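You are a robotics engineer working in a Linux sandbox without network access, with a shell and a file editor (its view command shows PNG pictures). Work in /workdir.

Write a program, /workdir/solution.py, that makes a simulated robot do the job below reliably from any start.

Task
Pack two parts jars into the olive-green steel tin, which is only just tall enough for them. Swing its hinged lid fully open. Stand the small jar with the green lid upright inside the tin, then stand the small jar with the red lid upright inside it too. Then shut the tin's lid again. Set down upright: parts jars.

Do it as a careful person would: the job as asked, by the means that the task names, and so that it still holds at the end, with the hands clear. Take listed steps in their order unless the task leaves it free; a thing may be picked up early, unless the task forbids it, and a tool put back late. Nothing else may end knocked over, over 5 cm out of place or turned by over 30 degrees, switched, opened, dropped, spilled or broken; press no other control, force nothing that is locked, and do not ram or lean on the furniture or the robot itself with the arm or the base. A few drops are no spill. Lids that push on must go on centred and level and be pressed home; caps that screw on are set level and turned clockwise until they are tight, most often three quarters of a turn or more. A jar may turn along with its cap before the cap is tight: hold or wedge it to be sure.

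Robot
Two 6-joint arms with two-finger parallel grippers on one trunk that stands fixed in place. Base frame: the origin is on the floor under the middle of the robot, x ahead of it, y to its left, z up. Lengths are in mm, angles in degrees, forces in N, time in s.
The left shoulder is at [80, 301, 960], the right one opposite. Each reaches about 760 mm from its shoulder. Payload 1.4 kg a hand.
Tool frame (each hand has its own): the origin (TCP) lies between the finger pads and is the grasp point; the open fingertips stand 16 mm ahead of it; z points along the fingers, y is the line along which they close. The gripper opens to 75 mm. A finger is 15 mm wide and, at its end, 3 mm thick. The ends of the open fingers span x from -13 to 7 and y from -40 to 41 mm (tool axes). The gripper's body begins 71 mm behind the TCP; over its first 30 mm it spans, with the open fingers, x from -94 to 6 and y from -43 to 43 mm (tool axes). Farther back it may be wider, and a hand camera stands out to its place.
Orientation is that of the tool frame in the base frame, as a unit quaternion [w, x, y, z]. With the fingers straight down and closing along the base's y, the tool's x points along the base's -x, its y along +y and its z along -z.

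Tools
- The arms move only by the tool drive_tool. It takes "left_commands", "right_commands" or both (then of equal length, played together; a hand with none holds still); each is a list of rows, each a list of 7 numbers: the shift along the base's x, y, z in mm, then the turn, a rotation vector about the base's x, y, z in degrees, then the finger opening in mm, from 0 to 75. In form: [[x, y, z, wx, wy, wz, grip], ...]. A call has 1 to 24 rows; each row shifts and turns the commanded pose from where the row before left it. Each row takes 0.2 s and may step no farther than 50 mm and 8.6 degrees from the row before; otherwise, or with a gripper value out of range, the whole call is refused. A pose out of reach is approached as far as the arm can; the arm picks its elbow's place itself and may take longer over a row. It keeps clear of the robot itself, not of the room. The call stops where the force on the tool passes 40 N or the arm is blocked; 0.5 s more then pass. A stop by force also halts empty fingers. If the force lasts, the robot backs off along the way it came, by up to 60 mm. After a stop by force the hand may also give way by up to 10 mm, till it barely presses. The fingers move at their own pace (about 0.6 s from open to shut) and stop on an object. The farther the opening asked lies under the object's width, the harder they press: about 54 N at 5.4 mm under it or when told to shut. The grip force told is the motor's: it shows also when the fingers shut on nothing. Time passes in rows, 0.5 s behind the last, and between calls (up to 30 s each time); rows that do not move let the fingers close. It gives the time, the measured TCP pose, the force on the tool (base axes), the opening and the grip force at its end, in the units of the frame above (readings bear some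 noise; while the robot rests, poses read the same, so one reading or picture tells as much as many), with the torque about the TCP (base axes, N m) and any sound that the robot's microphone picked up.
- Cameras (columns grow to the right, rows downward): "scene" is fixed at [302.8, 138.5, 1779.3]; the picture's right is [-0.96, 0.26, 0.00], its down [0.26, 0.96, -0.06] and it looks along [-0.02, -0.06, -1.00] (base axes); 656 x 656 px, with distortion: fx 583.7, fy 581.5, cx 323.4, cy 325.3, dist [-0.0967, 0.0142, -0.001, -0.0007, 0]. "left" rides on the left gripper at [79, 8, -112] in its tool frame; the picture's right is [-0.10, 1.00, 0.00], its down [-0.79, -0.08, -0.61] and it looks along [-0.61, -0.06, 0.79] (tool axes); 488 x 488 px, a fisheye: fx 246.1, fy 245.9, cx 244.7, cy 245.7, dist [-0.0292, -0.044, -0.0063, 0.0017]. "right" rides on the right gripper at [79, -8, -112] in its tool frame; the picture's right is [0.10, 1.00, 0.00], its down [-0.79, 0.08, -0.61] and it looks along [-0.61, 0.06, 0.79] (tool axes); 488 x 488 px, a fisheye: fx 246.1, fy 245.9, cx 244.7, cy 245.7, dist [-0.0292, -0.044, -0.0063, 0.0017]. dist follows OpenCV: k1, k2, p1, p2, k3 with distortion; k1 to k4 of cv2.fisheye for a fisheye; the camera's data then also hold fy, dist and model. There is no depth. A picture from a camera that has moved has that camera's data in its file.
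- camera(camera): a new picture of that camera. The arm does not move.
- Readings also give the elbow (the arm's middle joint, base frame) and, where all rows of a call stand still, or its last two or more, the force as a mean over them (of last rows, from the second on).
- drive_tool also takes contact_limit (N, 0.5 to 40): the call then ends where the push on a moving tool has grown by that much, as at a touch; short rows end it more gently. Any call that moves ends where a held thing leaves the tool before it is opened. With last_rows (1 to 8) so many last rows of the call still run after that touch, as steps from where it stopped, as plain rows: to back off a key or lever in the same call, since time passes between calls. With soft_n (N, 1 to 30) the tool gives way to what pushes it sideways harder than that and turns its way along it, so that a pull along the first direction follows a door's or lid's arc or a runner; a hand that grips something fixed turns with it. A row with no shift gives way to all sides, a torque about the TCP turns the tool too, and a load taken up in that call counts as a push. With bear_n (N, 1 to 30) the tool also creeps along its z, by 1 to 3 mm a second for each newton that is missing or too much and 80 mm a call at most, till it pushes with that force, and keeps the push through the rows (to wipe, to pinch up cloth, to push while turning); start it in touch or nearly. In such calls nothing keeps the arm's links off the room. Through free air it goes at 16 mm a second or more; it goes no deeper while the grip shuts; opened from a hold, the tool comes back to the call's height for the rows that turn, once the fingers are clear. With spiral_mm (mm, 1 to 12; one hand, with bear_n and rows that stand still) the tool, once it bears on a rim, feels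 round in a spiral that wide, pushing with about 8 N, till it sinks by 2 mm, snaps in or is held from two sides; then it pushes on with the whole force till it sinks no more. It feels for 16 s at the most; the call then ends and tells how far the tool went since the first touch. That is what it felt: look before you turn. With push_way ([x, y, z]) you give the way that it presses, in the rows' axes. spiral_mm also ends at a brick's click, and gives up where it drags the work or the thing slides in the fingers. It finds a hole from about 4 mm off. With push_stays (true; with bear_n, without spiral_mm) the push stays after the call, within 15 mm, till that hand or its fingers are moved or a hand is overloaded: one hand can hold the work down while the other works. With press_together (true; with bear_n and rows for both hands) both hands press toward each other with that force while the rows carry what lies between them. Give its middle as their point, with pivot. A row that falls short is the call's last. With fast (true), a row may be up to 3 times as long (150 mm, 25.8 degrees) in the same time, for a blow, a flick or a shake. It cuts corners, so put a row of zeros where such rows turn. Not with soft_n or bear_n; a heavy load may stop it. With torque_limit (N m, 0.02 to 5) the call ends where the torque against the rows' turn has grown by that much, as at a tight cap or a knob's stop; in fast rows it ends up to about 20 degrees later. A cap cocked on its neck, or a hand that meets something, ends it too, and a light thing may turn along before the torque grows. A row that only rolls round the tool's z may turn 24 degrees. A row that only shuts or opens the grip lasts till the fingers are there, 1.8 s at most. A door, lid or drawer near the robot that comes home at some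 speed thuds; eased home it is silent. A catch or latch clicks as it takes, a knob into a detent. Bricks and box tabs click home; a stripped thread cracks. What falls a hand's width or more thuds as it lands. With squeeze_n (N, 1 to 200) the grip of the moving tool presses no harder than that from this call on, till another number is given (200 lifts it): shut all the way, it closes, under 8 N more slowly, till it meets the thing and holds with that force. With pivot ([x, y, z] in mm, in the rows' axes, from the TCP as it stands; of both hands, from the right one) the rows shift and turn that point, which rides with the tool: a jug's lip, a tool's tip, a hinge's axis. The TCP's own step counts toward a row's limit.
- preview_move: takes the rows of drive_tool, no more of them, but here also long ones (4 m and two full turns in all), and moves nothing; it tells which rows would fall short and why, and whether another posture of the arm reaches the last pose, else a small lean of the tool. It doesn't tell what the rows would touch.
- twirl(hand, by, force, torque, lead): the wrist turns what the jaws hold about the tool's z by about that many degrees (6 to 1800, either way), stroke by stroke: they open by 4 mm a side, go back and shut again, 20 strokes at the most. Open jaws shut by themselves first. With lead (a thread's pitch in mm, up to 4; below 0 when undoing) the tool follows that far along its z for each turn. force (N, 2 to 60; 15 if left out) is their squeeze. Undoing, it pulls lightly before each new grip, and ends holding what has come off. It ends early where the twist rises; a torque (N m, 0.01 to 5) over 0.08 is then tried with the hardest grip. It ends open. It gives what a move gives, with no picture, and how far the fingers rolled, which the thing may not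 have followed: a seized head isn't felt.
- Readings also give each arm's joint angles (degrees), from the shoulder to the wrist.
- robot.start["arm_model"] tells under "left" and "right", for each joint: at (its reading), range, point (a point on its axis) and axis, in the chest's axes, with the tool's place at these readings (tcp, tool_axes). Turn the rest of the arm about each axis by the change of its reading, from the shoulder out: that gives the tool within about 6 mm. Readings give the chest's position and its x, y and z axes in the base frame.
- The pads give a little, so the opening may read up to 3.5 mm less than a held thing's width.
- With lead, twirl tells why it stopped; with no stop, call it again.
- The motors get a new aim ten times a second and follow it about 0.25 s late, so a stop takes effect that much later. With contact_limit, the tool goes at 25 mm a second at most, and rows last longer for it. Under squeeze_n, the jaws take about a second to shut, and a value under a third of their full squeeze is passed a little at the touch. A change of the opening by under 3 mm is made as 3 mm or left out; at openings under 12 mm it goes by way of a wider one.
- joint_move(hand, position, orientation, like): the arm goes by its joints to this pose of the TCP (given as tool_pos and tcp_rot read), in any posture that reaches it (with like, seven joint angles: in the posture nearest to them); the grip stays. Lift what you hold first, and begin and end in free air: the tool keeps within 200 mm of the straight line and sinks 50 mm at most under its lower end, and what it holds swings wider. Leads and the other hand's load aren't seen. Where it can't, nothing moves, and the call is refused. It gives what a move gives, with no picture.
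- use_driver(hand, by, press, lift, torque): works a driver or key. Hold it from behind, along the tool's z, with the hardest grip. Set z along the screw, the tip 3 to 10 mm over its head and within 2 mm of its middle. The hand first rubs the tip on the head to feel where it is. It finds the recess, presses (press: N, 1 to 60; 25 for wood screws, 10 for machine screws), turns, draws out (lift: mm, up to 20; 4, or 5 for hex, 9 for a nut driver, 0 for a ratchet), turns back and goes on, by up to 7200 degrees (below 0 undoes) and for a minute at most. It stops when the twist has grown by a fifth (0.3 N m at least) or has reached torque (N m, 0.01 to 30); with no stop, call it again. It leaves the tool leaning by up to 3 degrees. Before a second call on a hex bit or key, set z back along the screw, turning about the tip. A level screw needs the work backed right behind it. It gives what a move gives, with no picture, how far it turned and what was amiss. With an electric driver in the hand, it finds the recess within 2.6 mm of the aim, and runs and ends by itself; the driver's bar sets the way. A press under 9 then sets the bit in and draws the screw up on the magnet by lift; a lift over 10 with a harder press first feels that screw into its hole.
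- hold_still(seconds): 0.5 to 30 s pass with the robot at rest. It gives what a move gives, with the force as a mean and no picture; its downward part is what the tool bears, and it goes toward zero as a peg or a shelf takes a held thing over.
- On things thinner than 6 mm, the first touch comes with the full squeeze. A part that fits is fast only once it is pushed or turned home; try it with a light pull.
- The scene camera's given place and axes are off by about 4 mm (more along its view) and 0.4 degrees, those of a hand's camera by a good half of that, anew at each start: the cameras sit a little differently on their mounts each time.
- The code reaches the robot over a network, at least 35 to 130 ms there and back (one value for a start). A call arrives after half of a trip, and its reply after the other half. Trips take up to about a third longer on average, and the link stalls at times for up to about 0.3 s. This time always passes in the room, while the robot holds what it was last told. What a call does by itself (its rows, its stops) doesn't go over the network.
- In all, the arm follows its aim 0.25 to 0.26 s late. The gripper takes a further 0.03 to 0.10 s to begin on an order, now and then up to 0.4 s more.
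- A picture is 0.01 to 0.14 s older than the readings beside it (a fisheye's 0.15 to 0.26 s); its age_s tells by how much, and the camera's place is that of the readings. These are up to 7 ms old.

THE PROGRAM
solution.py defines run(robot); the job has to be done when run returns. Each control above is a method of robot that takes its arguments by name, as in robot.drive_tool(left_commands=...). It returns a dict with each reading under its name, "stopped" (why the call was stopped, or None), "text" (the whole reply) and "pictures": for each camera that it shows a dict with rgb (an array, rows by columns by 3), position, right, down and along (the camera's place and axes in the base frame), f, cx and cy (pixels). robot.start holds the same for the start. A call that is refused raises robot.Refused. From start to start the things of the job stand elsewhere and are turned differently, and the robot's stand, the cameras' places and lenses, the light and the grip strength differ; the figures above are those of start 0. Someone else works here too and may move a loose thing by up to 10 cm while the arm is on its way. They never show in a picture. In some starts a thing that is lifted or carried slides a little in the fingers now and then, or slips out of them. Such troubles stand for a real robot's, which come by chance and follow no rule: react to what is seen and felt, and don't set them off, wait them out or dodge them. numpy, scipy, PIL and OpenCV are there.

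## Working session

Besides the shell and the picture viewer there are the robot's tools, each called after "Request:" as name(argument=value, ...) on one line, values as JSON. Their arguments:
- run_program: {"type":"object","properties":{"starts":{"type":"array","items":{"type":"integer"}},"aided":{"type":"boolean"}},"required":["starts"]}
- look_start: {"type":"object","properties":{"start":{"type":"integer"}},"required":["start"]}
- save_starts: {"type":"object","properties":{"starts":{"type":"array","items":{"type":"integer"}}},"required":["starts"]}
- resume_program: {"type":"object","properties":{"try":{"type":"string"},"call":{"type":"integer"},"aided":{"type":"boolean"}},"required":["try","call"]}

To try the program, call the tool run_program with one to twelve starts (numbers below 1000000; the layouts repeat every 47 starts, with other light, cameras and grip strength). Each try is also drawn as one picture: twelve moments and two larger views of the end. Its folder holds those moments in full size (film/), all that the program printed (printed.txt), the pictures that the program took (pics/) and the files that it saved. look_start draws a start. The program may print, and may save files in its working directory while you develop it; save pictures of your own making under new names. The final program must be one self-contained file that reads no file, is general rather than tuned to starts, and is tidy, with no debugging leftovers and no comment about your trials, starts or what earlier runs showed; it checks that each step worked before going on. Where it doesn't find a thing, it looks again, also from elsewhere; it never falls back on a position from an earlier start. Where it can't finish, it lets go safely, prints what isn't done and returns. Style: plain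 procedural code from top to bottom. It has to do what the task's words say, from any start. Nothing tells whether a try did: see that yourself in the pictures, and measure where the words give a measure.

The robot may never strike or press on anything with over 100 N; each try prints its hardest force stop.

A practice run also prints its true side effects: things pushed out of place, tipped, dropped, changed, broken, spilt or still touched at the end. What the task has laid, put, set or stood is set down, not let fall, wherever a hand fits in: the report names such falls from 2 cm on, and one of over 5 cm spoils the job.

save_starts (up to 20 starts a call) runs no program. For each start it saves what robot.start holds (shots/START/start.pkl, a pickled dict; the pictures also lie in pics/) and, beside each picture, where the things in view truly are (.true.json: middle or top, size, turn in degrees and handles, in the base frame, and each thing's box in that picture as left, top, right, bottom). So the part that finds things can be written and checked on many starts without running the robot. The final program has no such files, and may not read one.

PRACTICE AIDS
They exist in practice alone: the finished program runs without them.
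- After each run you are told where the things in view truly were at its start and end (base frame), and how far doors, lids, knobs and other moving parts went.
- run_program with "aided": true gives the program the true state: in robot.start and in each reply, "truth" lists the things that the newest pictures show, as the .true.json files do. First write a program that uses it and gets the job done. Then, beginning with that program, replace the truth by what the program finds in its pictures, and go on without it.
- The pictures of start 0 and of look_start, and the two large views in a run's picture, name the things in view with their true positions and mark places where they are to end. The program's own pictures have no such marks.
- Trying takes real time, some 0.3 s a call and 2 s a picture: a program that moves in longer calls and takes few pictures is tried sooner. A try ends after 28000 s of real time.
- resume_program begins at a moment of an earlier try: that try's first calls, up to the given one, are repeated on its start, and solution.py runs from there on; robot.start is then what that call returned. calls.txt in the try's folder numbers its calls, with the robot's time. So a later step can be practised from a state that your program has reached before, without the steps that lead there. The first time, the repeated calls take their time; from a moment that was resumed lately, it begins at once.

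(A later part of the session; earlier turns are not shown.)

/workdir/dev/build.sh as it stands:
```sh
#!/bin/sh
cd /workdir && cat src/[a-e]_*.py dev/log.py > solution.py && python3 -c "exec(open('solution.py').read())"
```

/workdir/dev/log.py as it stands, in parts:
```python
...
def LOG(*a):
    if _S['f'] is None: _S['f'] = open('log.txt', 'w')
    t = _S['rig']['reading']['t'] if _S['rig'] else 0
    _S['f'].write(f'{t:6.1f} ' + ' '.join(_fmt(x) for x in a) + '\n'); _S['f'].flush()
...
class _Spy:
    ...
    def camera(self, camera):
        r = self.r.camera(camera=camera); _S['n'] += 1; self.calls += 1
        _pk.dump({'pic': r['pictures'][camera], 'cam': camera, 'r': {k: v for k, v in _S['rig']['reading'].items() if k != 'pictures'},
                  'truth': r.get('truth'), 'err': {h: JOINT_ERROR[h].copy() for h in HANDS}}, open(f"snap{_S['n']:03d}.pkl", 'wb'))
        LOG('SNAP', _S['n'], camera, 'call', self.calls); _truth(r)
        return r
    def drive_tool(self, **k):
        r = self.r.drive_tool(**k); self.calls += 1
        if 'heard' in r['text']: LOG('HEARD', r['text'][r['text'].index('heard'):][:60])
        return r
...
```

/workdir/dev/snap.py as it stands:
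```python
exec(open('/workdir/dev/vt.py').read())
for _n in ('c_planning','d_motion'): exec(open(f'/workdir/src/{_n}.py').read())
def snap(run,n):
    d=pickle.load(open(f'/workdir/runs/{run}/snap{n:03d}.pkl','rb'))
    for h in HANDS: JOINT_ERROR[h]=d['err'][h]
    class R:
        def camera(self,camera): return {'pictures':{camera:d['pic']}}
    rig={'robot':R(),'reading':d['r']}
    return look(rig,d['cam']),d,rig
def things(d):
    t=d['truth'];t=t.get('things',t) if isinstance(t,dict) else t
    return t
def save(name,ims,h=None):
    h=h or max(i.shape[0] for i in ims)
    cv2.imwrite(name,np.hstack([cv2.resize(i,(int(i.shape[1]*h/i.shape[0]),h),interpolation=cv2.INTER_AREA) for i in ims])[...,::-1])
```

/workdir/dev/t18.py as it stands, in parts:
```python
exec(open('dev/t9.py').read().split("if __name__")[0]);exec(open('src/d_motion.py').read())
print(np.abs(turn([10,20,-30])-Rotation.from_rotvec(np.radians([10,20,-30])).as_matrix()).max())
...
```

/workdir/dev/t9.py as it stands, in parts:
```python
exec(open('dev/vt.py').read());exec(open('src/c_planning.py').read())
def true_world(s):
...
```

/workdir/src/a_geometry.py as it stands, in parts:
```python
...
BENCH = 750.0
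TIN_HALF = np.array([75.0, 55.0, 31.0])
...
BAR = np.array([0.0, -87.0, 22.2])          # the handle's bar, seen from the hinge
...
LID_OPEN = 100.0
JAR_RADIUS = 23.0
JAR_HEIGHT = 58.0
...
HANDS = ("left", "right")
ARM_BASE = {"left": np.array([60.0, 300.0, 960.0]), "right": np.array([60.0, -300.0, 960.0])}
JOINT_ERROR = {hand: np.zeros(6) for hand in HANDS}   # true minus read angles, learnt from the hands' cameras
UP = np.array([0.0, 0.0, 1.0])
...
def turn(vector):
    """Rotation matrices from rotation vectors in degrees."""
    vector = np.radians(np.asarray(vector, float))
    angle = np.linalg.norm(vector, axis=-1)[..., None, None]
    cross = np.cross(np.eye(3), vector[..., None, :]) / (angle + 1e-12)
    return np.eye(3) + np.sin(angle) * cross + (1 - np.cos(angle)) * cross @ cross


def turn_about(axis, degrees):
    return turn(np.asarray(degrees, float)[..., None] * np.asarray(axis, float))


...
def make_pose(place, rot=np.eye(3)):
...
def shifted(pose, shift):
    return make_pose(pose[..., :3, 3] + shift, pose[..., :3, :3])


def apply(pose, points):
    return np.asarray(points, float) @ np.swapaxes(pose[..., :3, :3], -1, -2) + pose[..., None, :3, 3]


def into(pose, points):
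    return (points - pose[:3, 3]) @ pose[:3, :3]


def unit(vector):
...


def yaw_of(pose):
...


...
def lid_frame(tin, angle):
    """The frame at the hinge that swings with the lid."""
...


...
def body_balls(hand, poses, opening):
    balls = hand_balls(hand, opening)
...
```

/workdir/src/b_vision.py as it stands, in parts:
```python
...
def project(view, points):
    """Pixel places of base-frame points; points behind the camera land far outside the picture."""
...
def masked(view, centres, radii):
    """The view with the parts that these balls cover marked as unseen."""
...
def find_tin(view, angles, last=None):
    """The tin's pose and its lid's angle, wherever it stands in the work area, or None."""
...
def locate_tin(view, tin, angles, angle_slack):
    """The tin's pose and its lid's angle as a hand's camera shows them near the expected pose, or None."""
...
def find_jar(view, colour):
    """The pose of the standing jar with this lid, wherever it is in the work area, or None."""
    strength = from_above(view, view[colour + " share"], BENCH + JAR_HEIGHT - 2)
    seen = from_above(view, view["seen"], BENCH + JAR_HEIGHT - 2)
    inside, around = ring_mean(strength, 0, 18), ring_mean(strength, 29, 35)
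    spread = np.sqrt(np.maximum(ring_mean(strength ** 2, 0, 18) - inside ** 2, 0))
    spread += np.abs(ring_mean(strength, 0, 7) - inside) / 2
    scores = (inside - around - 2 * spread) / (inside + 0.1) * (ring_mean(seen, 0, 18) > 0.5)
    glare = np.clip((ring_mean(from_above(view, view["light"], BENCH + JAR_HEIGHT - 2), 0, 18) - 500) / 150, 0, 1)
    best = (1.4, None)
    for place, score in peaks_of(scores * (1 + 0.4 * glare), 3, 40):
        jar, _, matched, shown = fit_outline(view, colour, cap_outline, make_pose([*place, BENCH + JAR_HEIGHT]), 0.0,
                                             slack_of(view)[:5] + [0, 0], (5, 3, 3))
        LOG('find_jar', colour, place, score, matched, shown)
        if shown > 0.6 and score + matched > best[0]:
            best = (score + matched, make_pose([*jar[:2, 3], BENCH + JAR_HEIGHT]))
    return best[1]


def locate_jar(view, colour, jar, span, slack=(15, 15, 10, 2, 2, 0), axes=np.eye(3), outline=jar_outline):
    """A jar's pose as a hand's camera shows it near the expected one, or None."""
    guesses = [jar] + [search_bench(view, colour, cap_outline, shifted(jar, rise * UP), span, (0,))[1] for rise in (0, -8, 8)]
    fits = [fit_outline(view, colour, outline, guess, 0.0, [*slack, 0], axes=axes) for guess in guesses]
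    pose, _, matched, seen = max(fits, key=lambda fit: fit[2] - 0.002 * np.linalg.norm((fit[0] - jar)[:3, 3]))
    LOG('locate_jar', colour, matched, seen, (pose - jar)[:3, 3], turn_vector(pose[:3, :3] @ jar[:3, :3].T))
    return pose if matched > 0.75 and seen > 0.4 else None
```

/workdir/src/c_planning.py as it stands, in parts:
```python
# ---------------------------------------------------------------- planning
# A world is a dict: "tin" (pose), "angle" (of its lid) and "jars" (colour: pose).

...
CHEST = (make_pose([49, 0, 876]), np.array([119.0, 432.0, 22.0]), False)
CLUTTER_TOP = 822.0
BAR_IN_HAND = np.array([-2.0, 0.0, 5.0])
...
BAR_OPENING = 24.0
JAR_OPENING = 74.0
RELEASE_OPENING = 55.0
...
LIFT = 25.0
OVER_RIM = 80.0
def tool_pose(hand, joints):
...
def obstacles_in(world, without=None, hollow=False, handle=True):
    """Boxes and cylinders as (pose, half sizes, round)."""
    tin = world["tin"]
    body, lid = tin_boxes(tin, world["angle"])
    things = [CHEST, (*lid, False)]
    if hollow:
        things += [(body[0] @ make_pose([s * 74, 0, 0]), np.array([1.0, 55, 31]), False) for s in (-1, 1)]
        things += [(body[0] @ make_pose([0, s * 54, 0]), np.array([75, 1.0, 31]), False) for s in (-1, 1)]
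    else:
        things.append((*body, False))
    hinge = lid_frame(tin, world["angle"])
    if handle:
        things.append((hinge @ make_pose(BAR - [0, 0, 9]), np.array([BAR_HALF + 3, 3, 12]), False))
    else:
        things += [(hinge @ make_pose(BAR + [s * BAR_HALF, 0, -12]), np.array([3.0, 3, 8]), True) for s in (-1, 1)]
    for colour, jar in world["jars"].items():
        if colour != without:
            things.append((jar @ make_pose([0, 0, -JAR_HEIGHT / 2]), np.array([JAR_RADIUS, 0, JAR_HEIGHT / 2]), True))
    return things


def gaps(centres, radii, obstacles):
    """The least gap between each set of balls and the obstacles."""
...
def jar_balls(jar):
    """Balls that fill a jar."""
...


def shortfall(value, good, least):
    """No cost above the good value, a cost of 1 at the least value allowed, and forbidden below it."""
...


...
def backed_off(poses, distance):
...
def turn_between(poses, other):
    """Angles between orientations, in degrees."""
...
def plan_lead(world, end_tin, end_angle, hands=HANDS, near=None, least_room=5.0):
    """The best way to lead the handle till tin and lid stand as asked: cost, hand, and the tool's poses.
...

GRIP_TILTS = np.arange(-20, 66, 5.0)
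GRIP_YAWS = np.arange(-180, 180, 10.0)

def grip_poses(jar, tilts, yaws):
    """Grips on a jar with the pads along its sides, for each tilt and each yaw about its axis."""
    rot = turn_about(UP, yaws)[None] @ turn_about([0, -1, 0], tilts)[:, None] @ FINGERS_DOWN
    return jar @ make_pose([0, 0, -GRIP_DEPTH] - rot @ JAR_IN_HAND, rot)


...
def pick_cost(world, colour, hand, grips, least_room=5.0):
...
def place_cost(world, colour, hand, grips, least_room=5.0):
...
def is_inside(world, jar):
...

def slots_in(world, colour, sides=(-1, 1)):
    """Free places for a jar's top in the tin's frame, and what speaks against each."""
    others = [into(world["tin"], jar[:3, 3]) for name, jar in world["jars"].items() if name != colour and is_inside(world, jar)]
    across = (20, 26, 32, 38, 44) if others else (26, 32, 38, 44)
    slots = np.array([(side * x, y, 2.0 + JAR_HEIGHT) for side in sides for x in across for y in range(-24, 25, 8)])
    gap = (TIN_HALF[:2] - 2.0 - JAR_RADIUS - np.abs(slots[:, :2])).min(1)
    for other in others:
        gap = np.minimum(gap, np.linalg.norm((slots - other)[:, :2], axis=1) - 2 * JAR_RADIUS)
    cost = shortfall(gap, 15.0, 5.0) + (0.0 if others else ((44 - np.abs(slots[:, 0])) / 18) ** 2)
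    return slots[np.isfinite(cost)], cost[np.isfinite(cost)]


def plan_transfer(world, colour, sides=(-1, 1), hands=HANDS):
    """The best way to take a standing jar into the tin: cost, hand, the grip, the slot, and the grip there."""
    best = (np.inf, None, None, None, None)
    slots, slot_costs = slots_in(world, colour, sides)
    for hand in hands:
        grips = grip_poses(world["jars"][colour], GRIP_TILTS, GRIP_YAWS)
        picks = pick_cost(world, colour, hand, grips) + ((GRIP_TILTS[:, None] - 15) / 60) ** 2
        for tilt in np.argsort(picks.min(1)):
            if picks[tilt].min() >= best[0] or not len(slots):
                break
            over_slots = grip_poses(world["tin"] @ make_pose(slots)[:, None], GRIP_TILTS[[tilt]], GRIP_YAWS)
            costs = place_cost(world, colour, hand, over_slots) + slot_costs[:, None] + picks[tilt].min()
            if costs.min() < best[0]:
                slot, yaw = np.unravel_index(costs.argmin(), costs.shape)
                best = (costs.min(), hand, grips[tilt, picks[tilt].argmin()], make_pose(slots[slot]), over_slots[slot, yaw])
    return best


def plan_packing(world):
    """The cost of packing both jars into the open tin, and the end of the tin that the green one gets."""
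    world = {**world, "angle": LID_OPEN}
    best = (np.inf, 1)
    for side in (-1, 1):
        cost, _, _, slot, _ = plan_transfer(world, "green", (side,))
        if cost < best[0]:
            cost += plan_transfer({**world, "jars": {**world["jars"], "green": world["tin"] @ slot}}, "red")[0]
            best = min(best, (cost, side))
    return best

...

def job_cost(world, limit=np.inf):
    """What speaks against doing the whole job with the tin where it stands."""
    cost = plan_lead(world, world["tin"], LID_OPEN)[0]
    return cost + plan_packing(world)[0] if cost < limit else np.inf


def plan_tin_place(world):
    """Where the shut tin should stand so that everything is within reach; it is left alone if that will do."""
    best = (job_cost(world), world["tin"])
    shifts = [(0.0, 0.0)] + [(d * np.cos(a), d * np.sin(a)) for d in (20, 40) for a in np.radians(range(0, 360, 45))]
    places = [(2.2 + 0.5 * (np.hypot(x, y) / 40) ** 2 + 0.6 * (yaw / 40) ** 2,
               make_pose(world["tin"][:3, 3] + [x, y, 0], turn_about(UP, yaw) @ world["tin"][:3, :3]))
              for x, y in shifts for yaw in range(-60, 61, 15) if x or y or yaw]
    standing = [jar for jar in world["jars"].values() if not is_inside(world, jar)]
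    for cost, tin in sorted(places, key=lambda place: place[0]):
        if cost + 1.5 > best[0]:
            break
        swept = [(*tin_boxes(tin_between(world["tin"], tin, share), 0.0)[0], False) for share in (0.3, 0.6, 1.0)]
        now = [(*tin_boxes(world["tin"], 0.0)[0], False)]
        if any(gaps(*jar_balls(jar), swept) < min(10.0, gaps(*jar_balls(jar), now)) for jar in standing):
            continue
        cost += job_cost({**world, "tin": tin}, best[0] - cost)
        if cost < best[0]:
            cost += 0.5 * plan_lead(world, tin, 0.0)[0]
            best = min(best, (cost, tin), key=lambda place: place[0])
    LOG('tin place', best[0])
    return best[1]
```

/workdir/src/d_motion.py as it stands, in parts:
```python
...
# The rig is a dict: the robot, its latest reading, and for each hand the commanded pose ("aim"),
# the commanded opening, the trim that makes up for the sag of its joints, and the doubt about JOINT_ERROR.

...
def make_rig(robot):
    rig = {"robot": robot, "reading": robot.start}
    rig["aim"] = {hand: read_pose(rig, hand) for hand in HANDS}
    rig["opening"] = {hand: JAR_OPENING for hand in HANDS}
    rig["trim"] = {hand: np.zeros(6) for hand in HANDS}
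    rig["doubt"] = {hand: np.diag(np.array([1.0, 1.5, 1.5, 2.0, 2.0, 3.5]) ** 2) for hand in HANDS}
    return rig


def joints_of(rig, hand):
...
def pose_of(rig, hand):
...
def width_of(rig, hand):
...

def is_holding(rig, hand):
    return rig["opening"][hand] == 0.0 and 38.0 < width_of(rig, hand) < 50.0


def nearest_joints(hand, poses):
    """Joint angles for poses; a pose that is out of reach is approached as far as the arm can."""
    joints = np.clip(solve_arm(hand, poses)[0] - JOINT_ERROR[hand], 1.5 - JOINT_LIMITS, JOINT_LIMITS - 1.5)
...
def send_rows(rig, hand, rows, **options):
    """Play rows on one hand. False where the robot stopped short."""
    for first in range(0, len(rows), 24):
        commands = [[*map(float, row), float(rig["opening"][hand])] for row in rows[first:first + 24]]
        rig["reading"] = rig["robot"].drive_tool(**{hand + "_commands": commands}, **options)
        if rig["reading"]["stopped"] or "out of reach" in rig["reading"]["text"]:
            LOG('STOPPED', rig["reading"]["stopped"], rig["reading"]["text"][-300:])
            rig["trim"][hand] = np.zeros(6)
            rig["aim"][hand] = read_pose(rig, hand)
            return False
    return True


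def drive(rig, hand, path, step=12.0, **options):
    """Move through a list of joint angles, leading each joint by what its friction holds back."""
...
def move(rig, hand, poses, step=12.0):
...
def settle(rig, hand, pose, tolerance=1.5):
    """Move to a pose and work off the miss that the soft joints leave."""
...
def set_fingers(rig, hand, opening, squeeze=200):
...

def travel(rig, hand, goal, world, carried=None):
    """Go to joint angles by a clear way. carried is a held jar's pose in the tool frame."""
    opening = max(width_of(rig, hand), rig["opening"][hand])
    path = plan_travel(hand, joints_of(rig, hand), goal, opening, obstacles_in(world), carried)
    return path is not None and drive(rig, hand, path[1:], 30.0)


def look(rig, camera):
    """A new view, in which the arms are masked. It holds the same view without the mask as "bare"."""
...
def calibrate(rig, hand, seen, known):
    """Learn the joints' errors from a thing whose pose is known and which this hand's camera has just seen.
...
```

View /workdir/pics/a.png

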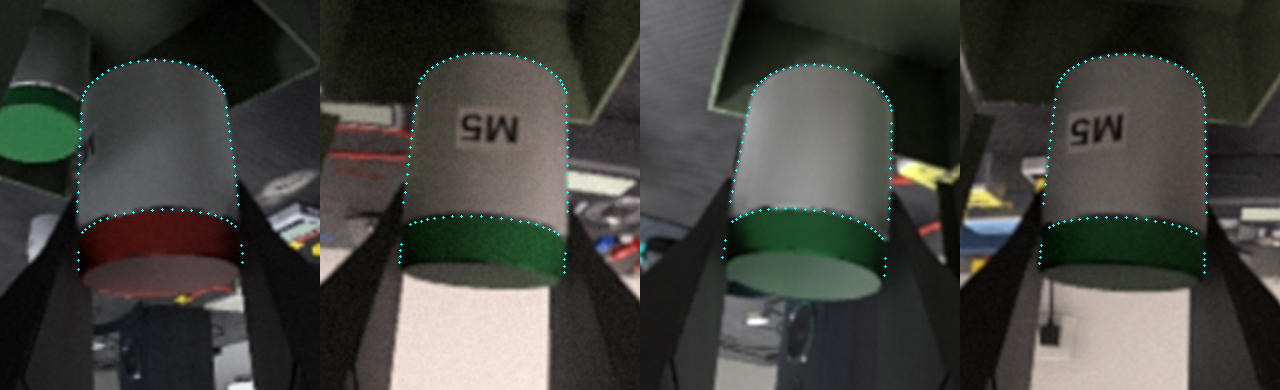

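```bash
cd /workdir && python3 - <<'EOF'
p='src/c_planning.py';s=open(p).read()
a=s.index('GRIP_TILTS = ');b=s.index('def grip_poses')
s=s[:a]+'''GRIP_TILTS = np.arange(-45, 66, 5.0)
GRIP_YAWS = np.arange(-180, 180, 10.0)


'''+s[b:]
a=s.index('def slots_in');b=s.index('def job_cost')
s=s[:a]+'''def slots_in(world, colour, sides=(-1, 1)):
    """Free poses for a jar in the tin, toward the given ends of it, and what speaks against each."""
    others = [into(world["tin"], jar[:3, 3]) for name, jar in world["jars"].items() if name != colour and is_inside(world, jar)]
    across = (20, 26, 32, 38, 44) if others else (26, 32, 38, 44)
    slots = np.array([(side * x, y, 2.0 + JAR_HEIGHT) for side in sides for x in across for y in range(-24, 25, 8)])
    gap = (TIN_HALF[:2] - 2.0 - JAR_RADIUS - np.abs(slots[:, :2])).min(1)
    for other in others:
        gap = np.minimum(gap, np.linalg.norm((slots - other)[:, :2], axis=1) - 2 * JAR_RADIUS)
    cost = shortfall(gap, 15.0, 5.0) + (0.0 if others else ((44 - np.abs(slots[:, 0])) / 18) ** 2)
    return world["tin"] @ make_pose(slots[np.isfinite(cost)]), cost[np.isfinite(cost)]


def spots_on_bench(world, colour):
    """The same on the bench, near places that are known to be bare because jars or tin have stood there."""
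    offsets = np.array([(0, 0), (18, 0), (-18, 0), (0, 18), (0, -18)])
    spots = make_pose([(*place + offset, BENCH + JAR_HEIGHT) for place in world["bare"] for offset in offsets])
    cost = shortfall(gaps(*jar_balls(spots), obstacles_in(world, without=colour)), 40.0, 12.0)
    cost += np.tile(offsets.any(1) * 0.2, len(world["bare"]))
    return spots[np.isfinite(cost)], cost[np.isfinite(cost)]


def plan_transfer(world, colour, slots, slot_costs):
    """The best way to stand a jar at one of the slots: cost, hand, the grip, the slot, and the grip there."""
    best = (np.inf, None, None, None, None)
    for hand in HANDS:
        grips = grip_poses(world["jars"][colour], GRIP_TILTS, GRIP_YAWS)
        picks = pick_cost(world, colour, hand, grips) + ((GRIP_TILTS[:, None] - 15) / 60) ** 2
        for tilt in np.argsort(picks.min(1)):
            if picks[tilt].min() >= best[0] or not len(slots):
                break
            over_slots = grip_poses(slots[:, None], GRIP_TILTS[[tilt]], GRIP_YAWS)
            costs = place_cost(world, colour, hand, over_slots) + slot_costs[:, None] + picks[tilt].min()
            if costs.min() < best[0]:
                slot, yaw = np.unravel_index(costs.argmin(), costs.shape)
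                best = (costs.min(), hand, grips[tilt, picks[tilt].argmin()], slots[slot], over_slots[slot, yaw])
    return best


def with_jar(world, colour, jar):
    return {**world, "jars": {**world["jars"], colour: jar}}


def loose_jars(world):
    return [colour for colour in ("green", "red") if colour not in world["packed"]]


def plan_packing(world):
    """The cost of packing all loose jars into the open tin, and the transfer of the first of them."""
    world = {**world, "angle": LID_OPEN}
    colour, *later = loose_jars(world)
    best = (np.inf, None)
    for sides in ([(-1,), (1,)] if later else [(-1, 1)]):
        transfer = plan_transfer(world, colour, *slots_in(world, colour, sides))
        cost = transfer[0]
        if later and cost < best[0]:
            after = with_jar(world, colour, transfer[3])
            cost += plan_transfer(after, later[0], *slots_in(after, later[0]))[0]
        if cost < best[0]:
            best = (cost, transfer)
    return best


def plan_relay(world, colour):
    """The cost of packing the jars if this one is first stood elsewhere on the bench, and that transfer."""
    spots, spot_costs = spots_on_bench(world, colour)
    best = (np.inf, None)
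    for place in world["bare"]:
        near = np.linalg.norm(spots[:, :2, 3] - place, axis=1) < 20
        transfer = plan_transfer(world, colour, spots[near], spot_costs[near])
        if transfer[0] < best[0]:
            cost = transfer[0] + min(plan_packing(with_jar(world, colour, transfer[3]))[0], 50.0)
            best = min(best, (cost, transfer), key=lambda plan: plan[0])
    return best


def plan_release(world, hand, carried, slots, slot_costs, near=None):
    """The tool's pose at which to stand a carried jar at one of the slots, close to the near pose, or None.

    Where the arm cannot hold the jar quite upright, it may lean by what the jar settles by itself.
    """
    foot = make_pose([0, 0, -JAR_HEIGHT])
    spins = make_pose(np.zeros(3), turn_about(UP, np.arange(-180, 180, 5.0)))
    best = (np.inf, None)
    for lean in [(0, 0), (4, 0), (-4, 0), (0, 4), (0, -4), (3, 3), (3, -3), (-3, 3), (-3, -3)]:
        penalty = 0.6 * any(lean)
        if len(slots) == 0 or best[0] < 2.0:
            break
        leaning = foot @ make_pose(1.5 * any(lean) * UP, turn([*lean, 0])) @ np.linalg.inv(foot)
        poses = slots[:, None] @ leaning @ spins @ np.linalg.inv(carried)
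        costs = np.tile(slot_costs[:, None] + penalty, len(spins))
        if near is not None:
            costs += (turn_between(poses, near) / 30) ** 2 + (np.linalg.norm((poses - near)[..., :2, 3], axis=-1) / 25) ** 2
        live = costs < best[0]
        costs[live] += place_cost(world, None, hand, poses[live], least_room=2.5)
        if costs.min() < best[0]:
            best = (costs.min(), poses[np.unravel_index(costs.argmin(), costs.shape)])
    LOG('release', best[0])
    return best[1]


'''+s[b:]
s=s.replace('''    standing = [jar for jar in world["jars"].values() if not is_inside(world, jar)]
''','''    standing = [jar for jar in world["jars"].values() if not is_inside(world, jar)]
''')
s=s.replace('''job_cost({**world, "tin": tin}, best[0] - cost)''','''job_cost(with_tin(world, tin), best[0] - cost)''')
s=s.replace('''def with_jar(world''','''def with_tin(world, tin):
    """The world with the tin, and what is in it, moved to this pose."""
    change = tin @ np.linalg.inv(world["tin"])
    return {**world, "tin": tin, "jars": {name: change @ jar if is_inside(world, jar) else jar for name, jar in world["jars"].items()}}


def with_jar(world''')
s=s.replace('''# A world is a dict: "tin" (pose), "angle" (of its lid) and "jars" (colour: pose).''','''# A world is a dict: "tin" (its pose), "angle" (of its lid), "jars" (colour: pose, of those not in a hand),
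# "packed" (the colours that have been stood in the tin) and "bare" (places on the bench free of clutter).''')
s=s.replace('''CLUTTER_TOP = 822.0''','''MAST = (make_pose([20, 0, 1400]), np.array([40.0, 0.0, 510.0]), True)
CLUTTER_TOP = 822.0''').replace('things = [CHEST, (*lid, False)]','things = [CHEST, MAST, (*lid, False)]')
open(p,'w').write(s)

p='src/d_motion.py';s=open(p).read()
s=s.replace('''# the commanded opening, the trim that makes up for the sag of its joints, and the doubt about JOINT_ERROR.''','''# the commanded opening, the trim that makes up for the sag of its joints, the doubt about JOINT_ERROR,
# and its load: None, or a jar's colour and its pose in the tool frame.''')
s=s.replace('''    rig["trim"] = {''','''    rig["load"] = {hand: None for hand in HANDS}
    rig["trim"] = {''')
s=s.replace('''def is_holding(rig, hand):
    return rig["opening"][hand] == 0.0 and 38.0 < width_of(rig, hand) < 50.0
''','''def is_holding(rig, hand):
    """Whether the hand still has its jar. A jar that has slipped out is forgotten."""
    if rig["opening"][hand] > 0.0 or width_of(rig, hand) < 36.0:
        rig["load"][hand] = None
    return rig["load"][hand] is not None
''')
s=s.replace('''def travel(rig, hand, goal, world, carried=None):
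    """Go to joint angles by a clear way. carried is a held jar's pose in the tool frame."""
''','''def travel(rig, world, hand, goal):
    """Go to joint angles by a clear way."""
    carried = rig["load"][hand][1] if is_holding(rig, hand) else None
''')
s=s.replace('''        rig["reading"] = rig["robot"].drive_tool(**{hand + "_commands": commands}, **options)
        if rig["reading"]["stopped"] or "out of reach" in rig["reading"]["text"]:
            LOG('STOPPED', rig["reading"]["stopped"], rig["reading"]["text"][-300:])
''','''        try:
            rig["reading"] = rig["robot"].drive_tool(**{hand + "_commands": commands}, **options)
            short = rig["reading"]["stopped"] or "out of reach" in rig["reading"]["text"]
        except rig["robot"].Refused:
            short = True
        if short:
            LOG('STOPPED', rig["reading"]["stopped"], rig["reading"]["text"][rig["reading"]["text"].find('out of reach'):][:150])
''')
open(p,'w').write(s)
EOF
cat > src/e_job.py <<'EOF'


# ---------------------------------------------------------------- looking the bench over

PARK_SWINGS = (35.0, 65.0, 10.0, -15.0, 90.0)
SEARCH_POSTURES = ((-25.0, 25.0), (-55.0, 10.0), (-10.0, 5.0), (10.0, 30.0))


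def folded(hand, outward, tilt=10.0):
    """Joint angles with the arm drawn in, swung outward by this much, and the fingers tilted forward."""
    return np.array([outward if hand == "left" else -outward, -5.0, 100.0, 85.0 - tilt, 0.0, 0.0])


def parks_for(rig, hand):
    """Parking postures, sorted by how much of the bench they hide from the scene camera."""
    eye = np.array(rig["robot"].start["pictures"]["scene"]["position"], float)
    ways = unit(np.array([(x, y, BENCH + 50) for x in range(200, 751, 50) for y in range(-400, 341, 50)]) - eye)
    hidden = []
    for order, swing in enumerate(PARK_SWINGS):
        centres, radii = body_balls(hand, tool_pose(hand, folded(hand, swing)), JAR_OPENING)
        misses = np.linalg.norm(np.cross(ways[:, None], centres - eye), axis=-1) - radii
        hidden.append((misses.min(1) < 10).sum() + order)
    return [folded(hand, PARK_SWINGS[index]) for index in np.argsort(hidden)]


def park(rig, world, hand, joints):
    """Take up a posture; where no clear way is found, rise first."""
    if np.abs(joints_of(rig, hand) - joints).max() < 6 or travel(rig, world, hand, joints):
        return True
    return move(rig, hand, [shifted(pose_of(rig, hand), 50 * UP)]) and travel(rig, world, hand, joints)


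def swing_arms_aside(rig, world):
    for hand in HANDS:
        if joints_of(rig, hand)[0] * np.sign(ARM_BASE[hand][1]) < PARK_SWINGS[0] - 8:
            park(rig, world, hand, folded(hand, PARK_SWINGS[0]))


def views_of_bench(rig, world):
    """Views from ever more places: from the scene camera past the parked arms, then from the hands."""
    for choice in (0, 1):
        for hand in HANDS:
            park(rig, world, hand, parks_for(rig, hand)[choice])
        yield look(rig, "scene")
    for swing, tilt in SEARCH_POSTURES:
        for hand in HANDS:
            swing_arms_aside(rig, world)
            if not is_holding(rig, hand) and park(rig, world, hand, folded(hand, swing, tilt)):
                yield look(rig, hand)


def note_bare(world, place):
    if all(np.linalg.norm(place - known) > 40 for known in world["bare"]):
        world["bare"].append(place)


def survey(rig, world):
    """Find tin and jars anew. Returns what could not be found."""
    tin, jars = None, {}
    for view in views_of_bench(rig, world):
        held = [rig["load"][hand][0] for hand in HANDS if is_holding(rig, hand)]
        likely = (0.0, LID_OPEN) if world["angle"] < 50 else (LID_OPEN, 0.0)
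        tin = tin or find_tin(view, likely, world["tin"] if world["bare"] else None) or find_tin(view, (20.0, 50.0, 80.0))
        for colour in ("green", "red", "blue"):
            jar = None if colour in jars or colour in held else find_jar(view, colour)
            if jar is not None:
                jars[colour] = jar
        missing = [f"the {colour} jar" for colour in loose_jars(world) if colour not in jars and colour not in held]
        missing += [] if tin else ["the tin"]
        if not missing:
            break
    if tin:
        remembered = with_tin(world, tin[0])["jars"]
        world["tin"] = tin[0]
        world["angle"] = world["angle"] if abs(tin[1] - world["angle"]) < 6 else tin[1]
        world["jars"] = {**{colour: remembered[colour] for colour in world["packed"]}, **jars}
        world["packed"] = [colour for colour in world["packed"] if is_inside(world, world["jars"][colour])]
        for thing in [tin[0]] + [jar for colour, jar in jars.items() if colour != "blue" and not is_inside(world, jar)]:
            note_bare(world, thing[:2, 3])
    LOG('survey', missing, tin and (tin[0][:2, 3], yaw_of(tin[0]), tin[1]), {c: j[:3, 3] for c, j in world["jars"].items()})
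    swing_arms_aside(rig, world)
    return missing


def sight_tin(rig, world, hand, view, learn=False, angle_slack=2.0):
    """Bring the world into line with the tin as this hand's camera shows it. False if it is not there.

    A first sight (learn) also shows the errors of the arm. One that is far off may as well mean that
    the tin has been moved, so it is believed only after the scene camera has looked again.
    """
    angles = [world["angle"] + d for d in (0, -8, -16, 8) if abs(d) <= angle_slack]
    found = locate_tin(view, world["tin"], angles, angle_slack)
    if found is None:
        return False
    tin, angle = found
    if learn:
        far_off = np.linalg.norm((tin - world["tin"])[:3, 3]) > 26 or turn_between(tin, world["tin"]) > 9
        world["in doubt"] = far_off and not world["in doubt"]
        if world["in doubt"]:
            return False
        tin = calibrate(rig, hand, tin, world["tin"]) @ tin
        for colour, jar in world["jars"].items():
            world["jars"][colour] = jar if is_inside(world, jar) else shifted(jar, (tin - world["tin"])[:3, 3])
    world.update(with_tin(world, tin), angle=angle)
    return True


# ---------------------------------------------------------------- the lid

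def back_away(rig, hand, distance):
    pose = pose_of(rig, hand)
    return move(rig, hand, [backed_off(pose, d) for d in np.linspace(0, distance, 5)[1:]])


def bar_place(tin, angle):
    return apply(lid_frame(tin, angle), [BAR])[0]


def pinch_handle(rig, world, hand, way, step, end_angle):
    """Find the handle with the hand's camera and pinch its bar. Returns the way as planned anew, or None."""
    rig["opening"][hand] = BAR_OPENING + 16
    if not travel(rig, world, hand, nearest_joints(hand, backed_off(way[0], 60))):
        return None
    for distance in (60, 28):
        if distance < 60:
            rig["opening"][hand] = BAR_OPENING
            settle(rig, hand, backed_off(way[0], distance))
        expected = bar_place(world["tin"], world["angle"])
        if not sight_tin(rig, world, hand, look(rig, hand), learn=distance == 60, angle_slack=4.0 if world["angle"] > 3 else 1.0):
            back_away(rig, hand, 65 - distance)
            return None
        better = plan_lead(world, world["tin"] @ step, end_angle, (hand,), way[0], least_room=2.5)[2] if distance == 60 else None
        way = shifted(way, bar_place(world["tin"], world["angle"]) - expected) if better is None else better

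    arrived = settle(rig, hand, backed_off(way[0], 14), 2.5) and settle(rig, hand, way[0])
    held = arrived and 3.0 < set_fingers(rig, hand, 0.0, 12 if abs(end_angle - world["angle"]) > 3 else 20) < 9.0
    LOG('pinch', held, width_of(rig, hand), (pose_of(rig, hand) - way[0])[:3, 3])
    if not held:
        set_fingers(rig, hand, BAR_OPENING)
        back_away(rig, hand, 55)
    return way if held else None


def lead_handle(rig, world, end_tin, end_angle):
    """Pinch the handle's bar, lead it till tin and lid stand as asked, and let go. False if it was not touched."""
    _, hand, way = plan_lead(world, end_tin, end_angle)
    if hand is None:
        _, hand, way = plan_lead(world, end_tin, end_angle, least_room=2.5)
    step = np.linalg.inv(world["tin"]) @ end_tin
    way = None if hand is None else pinch_handle(rig, world, hand, way, step, end_angle)
    if way is None:
        return False

    led = move(rig, hand, way[:-2], 9.0)
    ending = way[-2:]
    if led and end_angle == LID_OPEN:
        # Led past its stop, the lid would tip the light tin and spring back; so the rest of the way is measured.
        world["angle"] += (end_angle - world["angle"]) * (len(way) - 3) / (len(way) - 1)
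        if sight_tin(rig, world, hand, look(rig, hand), angle_slack=8.0):
            rest = bar_place(world["tin"], LID_OPEN + 1.0) - bar_place(world["tin"], world["angle"])
            ending = [make_pose(pose_of(rig, hand)[:3, 3] + rest, way[-1][:3, :3])]
    led = led and move(rig, hand, ending, 2.5)
    LOG('led', led, width_of(rig, hand), (pose_of(rig, hand) - ending[-1])[:3, 3])
    world.update(with_tin(world, world["tin"] @ step), angle=end_angle)
    set_fingers(rig, hand, BAR_OPENING)
    back_away(rig, hand, 55)
    view = look(rig, hand)
    if not sight_tin(rig, world, hand, view, angle_slack=3.0 if end_angle < 3 else 8.0):
        world["angle"] = LID_OPEN / 2
    return True


# ---------------------------------------------------------------- the jars

def take_jar(rig, world, colour, hand, grip):
    """Grip a jar and lift it a little."""
    rig["opening"][hand] = JAR_OPENING
    if not travel(rig, world, hand, nearest_joints(hand, backed_off(grip, 65))):
        return False
    for distance in (65, 32):
        if distance < 65:
            settle(rig, hand, backed_off(grip, distance))
        jar = locate_jar(look(rig, hand), colour, world["jars"][colour], 30 if distance == 65 else 12)
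        if jar is None:
            back_away(rig, hand, 70 - distance)
            return False
        change = (jar - world["jars"][colour])[:3, 3]
        world["jars"][colour] = shifted(world["jars"][colour], change)
        grip = shifted(grip, change)

    arrived = settle(rig, hand, backed_off(grip, 15), 2.5) and settle(rig, hand, grip)
    held = arrived and 38.0 < set_fingers(rig, hand, 0.0) < 50.0
    LOG('grip', held, width_of(rig, hand), rig["reading"][hand + "_gripper_force"], (pose_of(rig, hand) - grip)[:3, 3])
    if not held:
        set_fingers(rig, hand, JAR_OPENING)
        back_away(rig, hand, 65)
        return False
    rig["load"][hand] = (colour, np.linalg.inv(pose_of(rig, hand)) @ world["jars"].pop(colour))
    move(rig, hand, [shifted(pose_of(rig, hand), height * UP) for height in (LIFT / 2, LIFT)])
    return is_holding(rig, hand)


def sight_load(rig, hand):
    """See how the jar sits in the fingers. Returns the view, in which the jar is masked."""
    view, tool = look(rig, hand), pose_of(rig, hand)
    colour, carried = rig["load"][hand]
    jar = locate_jar(view["bare"], colour, tool @ carried, 6, (8, 3, 8, 3, 8, 3), tool[:3, :3])
    if jar is not None:
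        rig["load"][hand] = (colour, np.linalg.inv(tool) @ jar)
    return masked(view, *jar_balls(tool @ rig["load"][hand][1]))


def set_jar_down(rig, world, hand, release, height):
    """Lower the carried jar from this height till it stands, let go, and rise. False if something is in its way."""
    colour, carried = rig["load"][hand]
    lowered = all(settle(rig, hand, shifted(release, h * UP), 2.5) and is_holding(rig, hand) for h in (height, height / 2, 14.0))
    if lowered:
        move(rig, hand, [shifted(release, -5.0 * UP)], 5.0)
        lowered = (pose_of(rig, hand) - release)[2, 3] < 8.0 and is_holding(rig, hand)
    LOG('lowered', lowered, width_of(rig, hand), (pose_of(rig, hand) - release)[:3, 3], rig["reading"][hand + "_force"])
    here = pose_of(rig, hand)
    if lowered:
        drive(rig, hand, [joints_of(rig, hand)])
        set_fingers(rig, hand, RELEASE_OPENING)
        world["jars"][colour] = here @ carried
    move(rig, hand, [shifted(here, h * UP) for h in np.linspace(0, release[2, 3] + height - here[2, 3], 6)[1:]])
    return lowered


def stand_in_tin(rig, world, hand, release):
    """Stand the carried jar in the tin, at or near this pose of the tool, and see that it stands there."""
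    colour, carried = rig["load"][hand]
    sides = (-1, 1) if world["packed"] else (np.sign(into(world["tin"], (release @ carried)[:3, 3])[0]),)
    for attempt in range(4):
        if not travel(rig, world, hand, nearest_joints(hand, shifted(release, OVER_RIM * UP))) or not is_holding(rig, hand):
            return False
        if not sight_tin(rig, world, hand, sight_load(rig, hand), learn=attempt == 0, angle_slack=4.0):
            return False
        release = plan_release(world, hand, rig["load"][hand][1], *slots_in(world, colour, sides), release)
        if release is None:
            return False
        above = shifted(release, OVER_RIM * UP)
        in_place = np.linalg.norm((above - pose_of(rig, hand))[:2, 3]) < 14 and turn_between(above, pose_of(rig, hand)) < 11
        if in_place and set_jar_down(rig, world, hand, release, OVER_RIM):
            jar = locate_jar(look(rig, hand), colour, world["jars"][colour], 12, (10, 10, 8, 4, 4, 0), outline=cap_outline)
            if jar is not None and abs(into(world["tin"], jar[:3, 3])[2] - 2 - JAR_HEIGHT) < 8 and is_inside(world, jar):
                world["jars"][colour] = jar
                world["packed"].append(colour)
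            return colour in world["packed"]
    return False


def stand_on_bench(rig, world, hand, release=None):
    """Stand the carried jar on a bare spot, at or near this pose of the tool."""
    sight_load(rig, hand)
    colour, carried = rig["load"][hand]
    release = plan_release(world, hand, carried, *spots_on_bench(world, colour), release)
    if release is None or not travel(rig, world, hand, nearest_joints(hand, shifted(release, 45 * UP))):
        return False
    return is_holding(rig, hand) and set_jar_down(rig, world, hand, release, 45.0)


def pack_next_jar(rig, world):
    """Take the next jar into the tin, or to a spot from which that can be done. False if there is no way."""
    colour = loose_jars(world)[0]
    transfer, stand = plan_packing(world)[1], stand_in_tin
    if transfer is None:
        transfer, stand = plan_relay(world, colour)[1], stand_on_bench
    if transfer is None:
        return False
    _, hand, grip, _, release = transfer
    LOG('NOTE', 'transfer', colour, hand, transfer[0], stand.__name__[6:], np.degrees(np.arcsin(-release[2, 0])))
    if take_jar(rig, world, colour, hand, grip):
        stand(rig, world, hand, release)
    return True


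def deal_with_load(rig, world, hand, patient):
    """A jar is still in the hand: try the tin again where it now stands, or else put the jar down."""
    colour, carried = rig["load"][hand]
    release = None
    if patient and world["angle"] > 85 and colour == loose_jars(world)[0]:
        release = plan_release(world, hand, carried, *slots_in(world, colour))
    if release is None:
        stand_on_bench(rig, world, hand)
    else:
        stand_in_tin(rig, world, hand, release)


# ---------------------------------------------------------------- the job

def run(robot):
    rig = make_rig(robot)
    world = {"tin": make_pose([0, 0, -1000.0]), "angle": 0.0, "jars": {}, "packed": [], "bare": [], "in doubt": False}
    home = last_tin = None
    touched = False
    swings = carries = 0
    for _ in range(20):
        missing = survey(rig, world)
        if missing:
            print("Not done: could not find " + " and ".join(missing))
            return
        home = world["tin"] if home is None else home if touched else world["tin"] @ np.linalg.inv(last_tin) @ home
        last_tin, touched = world["tin"], False
        loaded = [hand for hand in HANDS if is_holding(rig, hand)]
        carries = carries + 1 if loaded else 0
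        if loaded:
            deal_with_load(rig, world, loaded[0], carries < 3)
        elif loose_jars(world) and world["angle"] < LID_OPEN - 3.5 - 3 * max(swings - 1, 0):
            place = plan_tin_place(world) if world["angle"] < 5 else world["tin"]
            touched = lead_handle(rig, world, place, LID_OPEN if place is world["tin"] else 0.0)
            swings = swings + touched if world["angle"] > 80 else 0
        elif loose_jars(world):
            if not pack_next_jar(rig, world):
                touched = lead_handle(rig, world, world["tin"], -1.0)
        elif world["angle"] > 3.0:
            touched = lead_handle(rig, world, world["tin"], -1.0)
        elif np.linalg.norm((world["tin"] - home)[:2, 3]) > 22 or turn_between(world["tin"], home) > 12:
            touched = lead_handle(rig, world, home, 0.0)
        else:
            print("Done: both jars stand in the tin and its lid is shut.")
            return
    print("Not done")
EOF
sed -i "s/        LOG('find_jar', colour, place, score, matched, shown)/        LOG('find_jar', colour, place, score, matched, shown) if DEV_FIND else None/" src/b_vision.py; sed -i 's/return pose if matched > 0.75 and seen > 0.4 else None/return pose if matched > 0.66 and seen > 0.4 else None/' src/b_vision.py
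sed -i '1a DEV_FIND=True' dev/vt.py; sed -i 's/^_S = {/DEV_FIND = False\n_S = {/' dev/log.py; dev/build.sh
python3 - <<'EOF'
import pickle,numpy as np,json
d=pickle.load(open('shots/0/start.pkl','rb'))
print(d['arm_model'].keys() if 'arm_model' in d else d.keys())
EOF
```

```text
dict_keys(['left', 'right'])
```

```bash
cd /workdir && python3 - <<'EOF'
exec(open('/workdir/dev/snap.py').read())
for run,n,px in (('010_start13',1,(292,105)),('010_start17',5,(153,125))):
    v,d,rig=snap(run,n);G=np.array([(x,y,897.) for x in range(-80,160) for y in range(-80,80)])
    e=np.linalg.norm(project(v,G)-np.array(px)*656/500,axis=1);print(G[e.argmin()])
EOF
```

```text
[-18.  21. 897.]
[-22.  -6. 897.]
```

```bash
cd /workdir && sed -i '/^MAST = /d; s/things = \[CHEST, MAST, /things = [CHEST, /' src/c_planning.py && dev/build.sh
```

```text
(no output)
```

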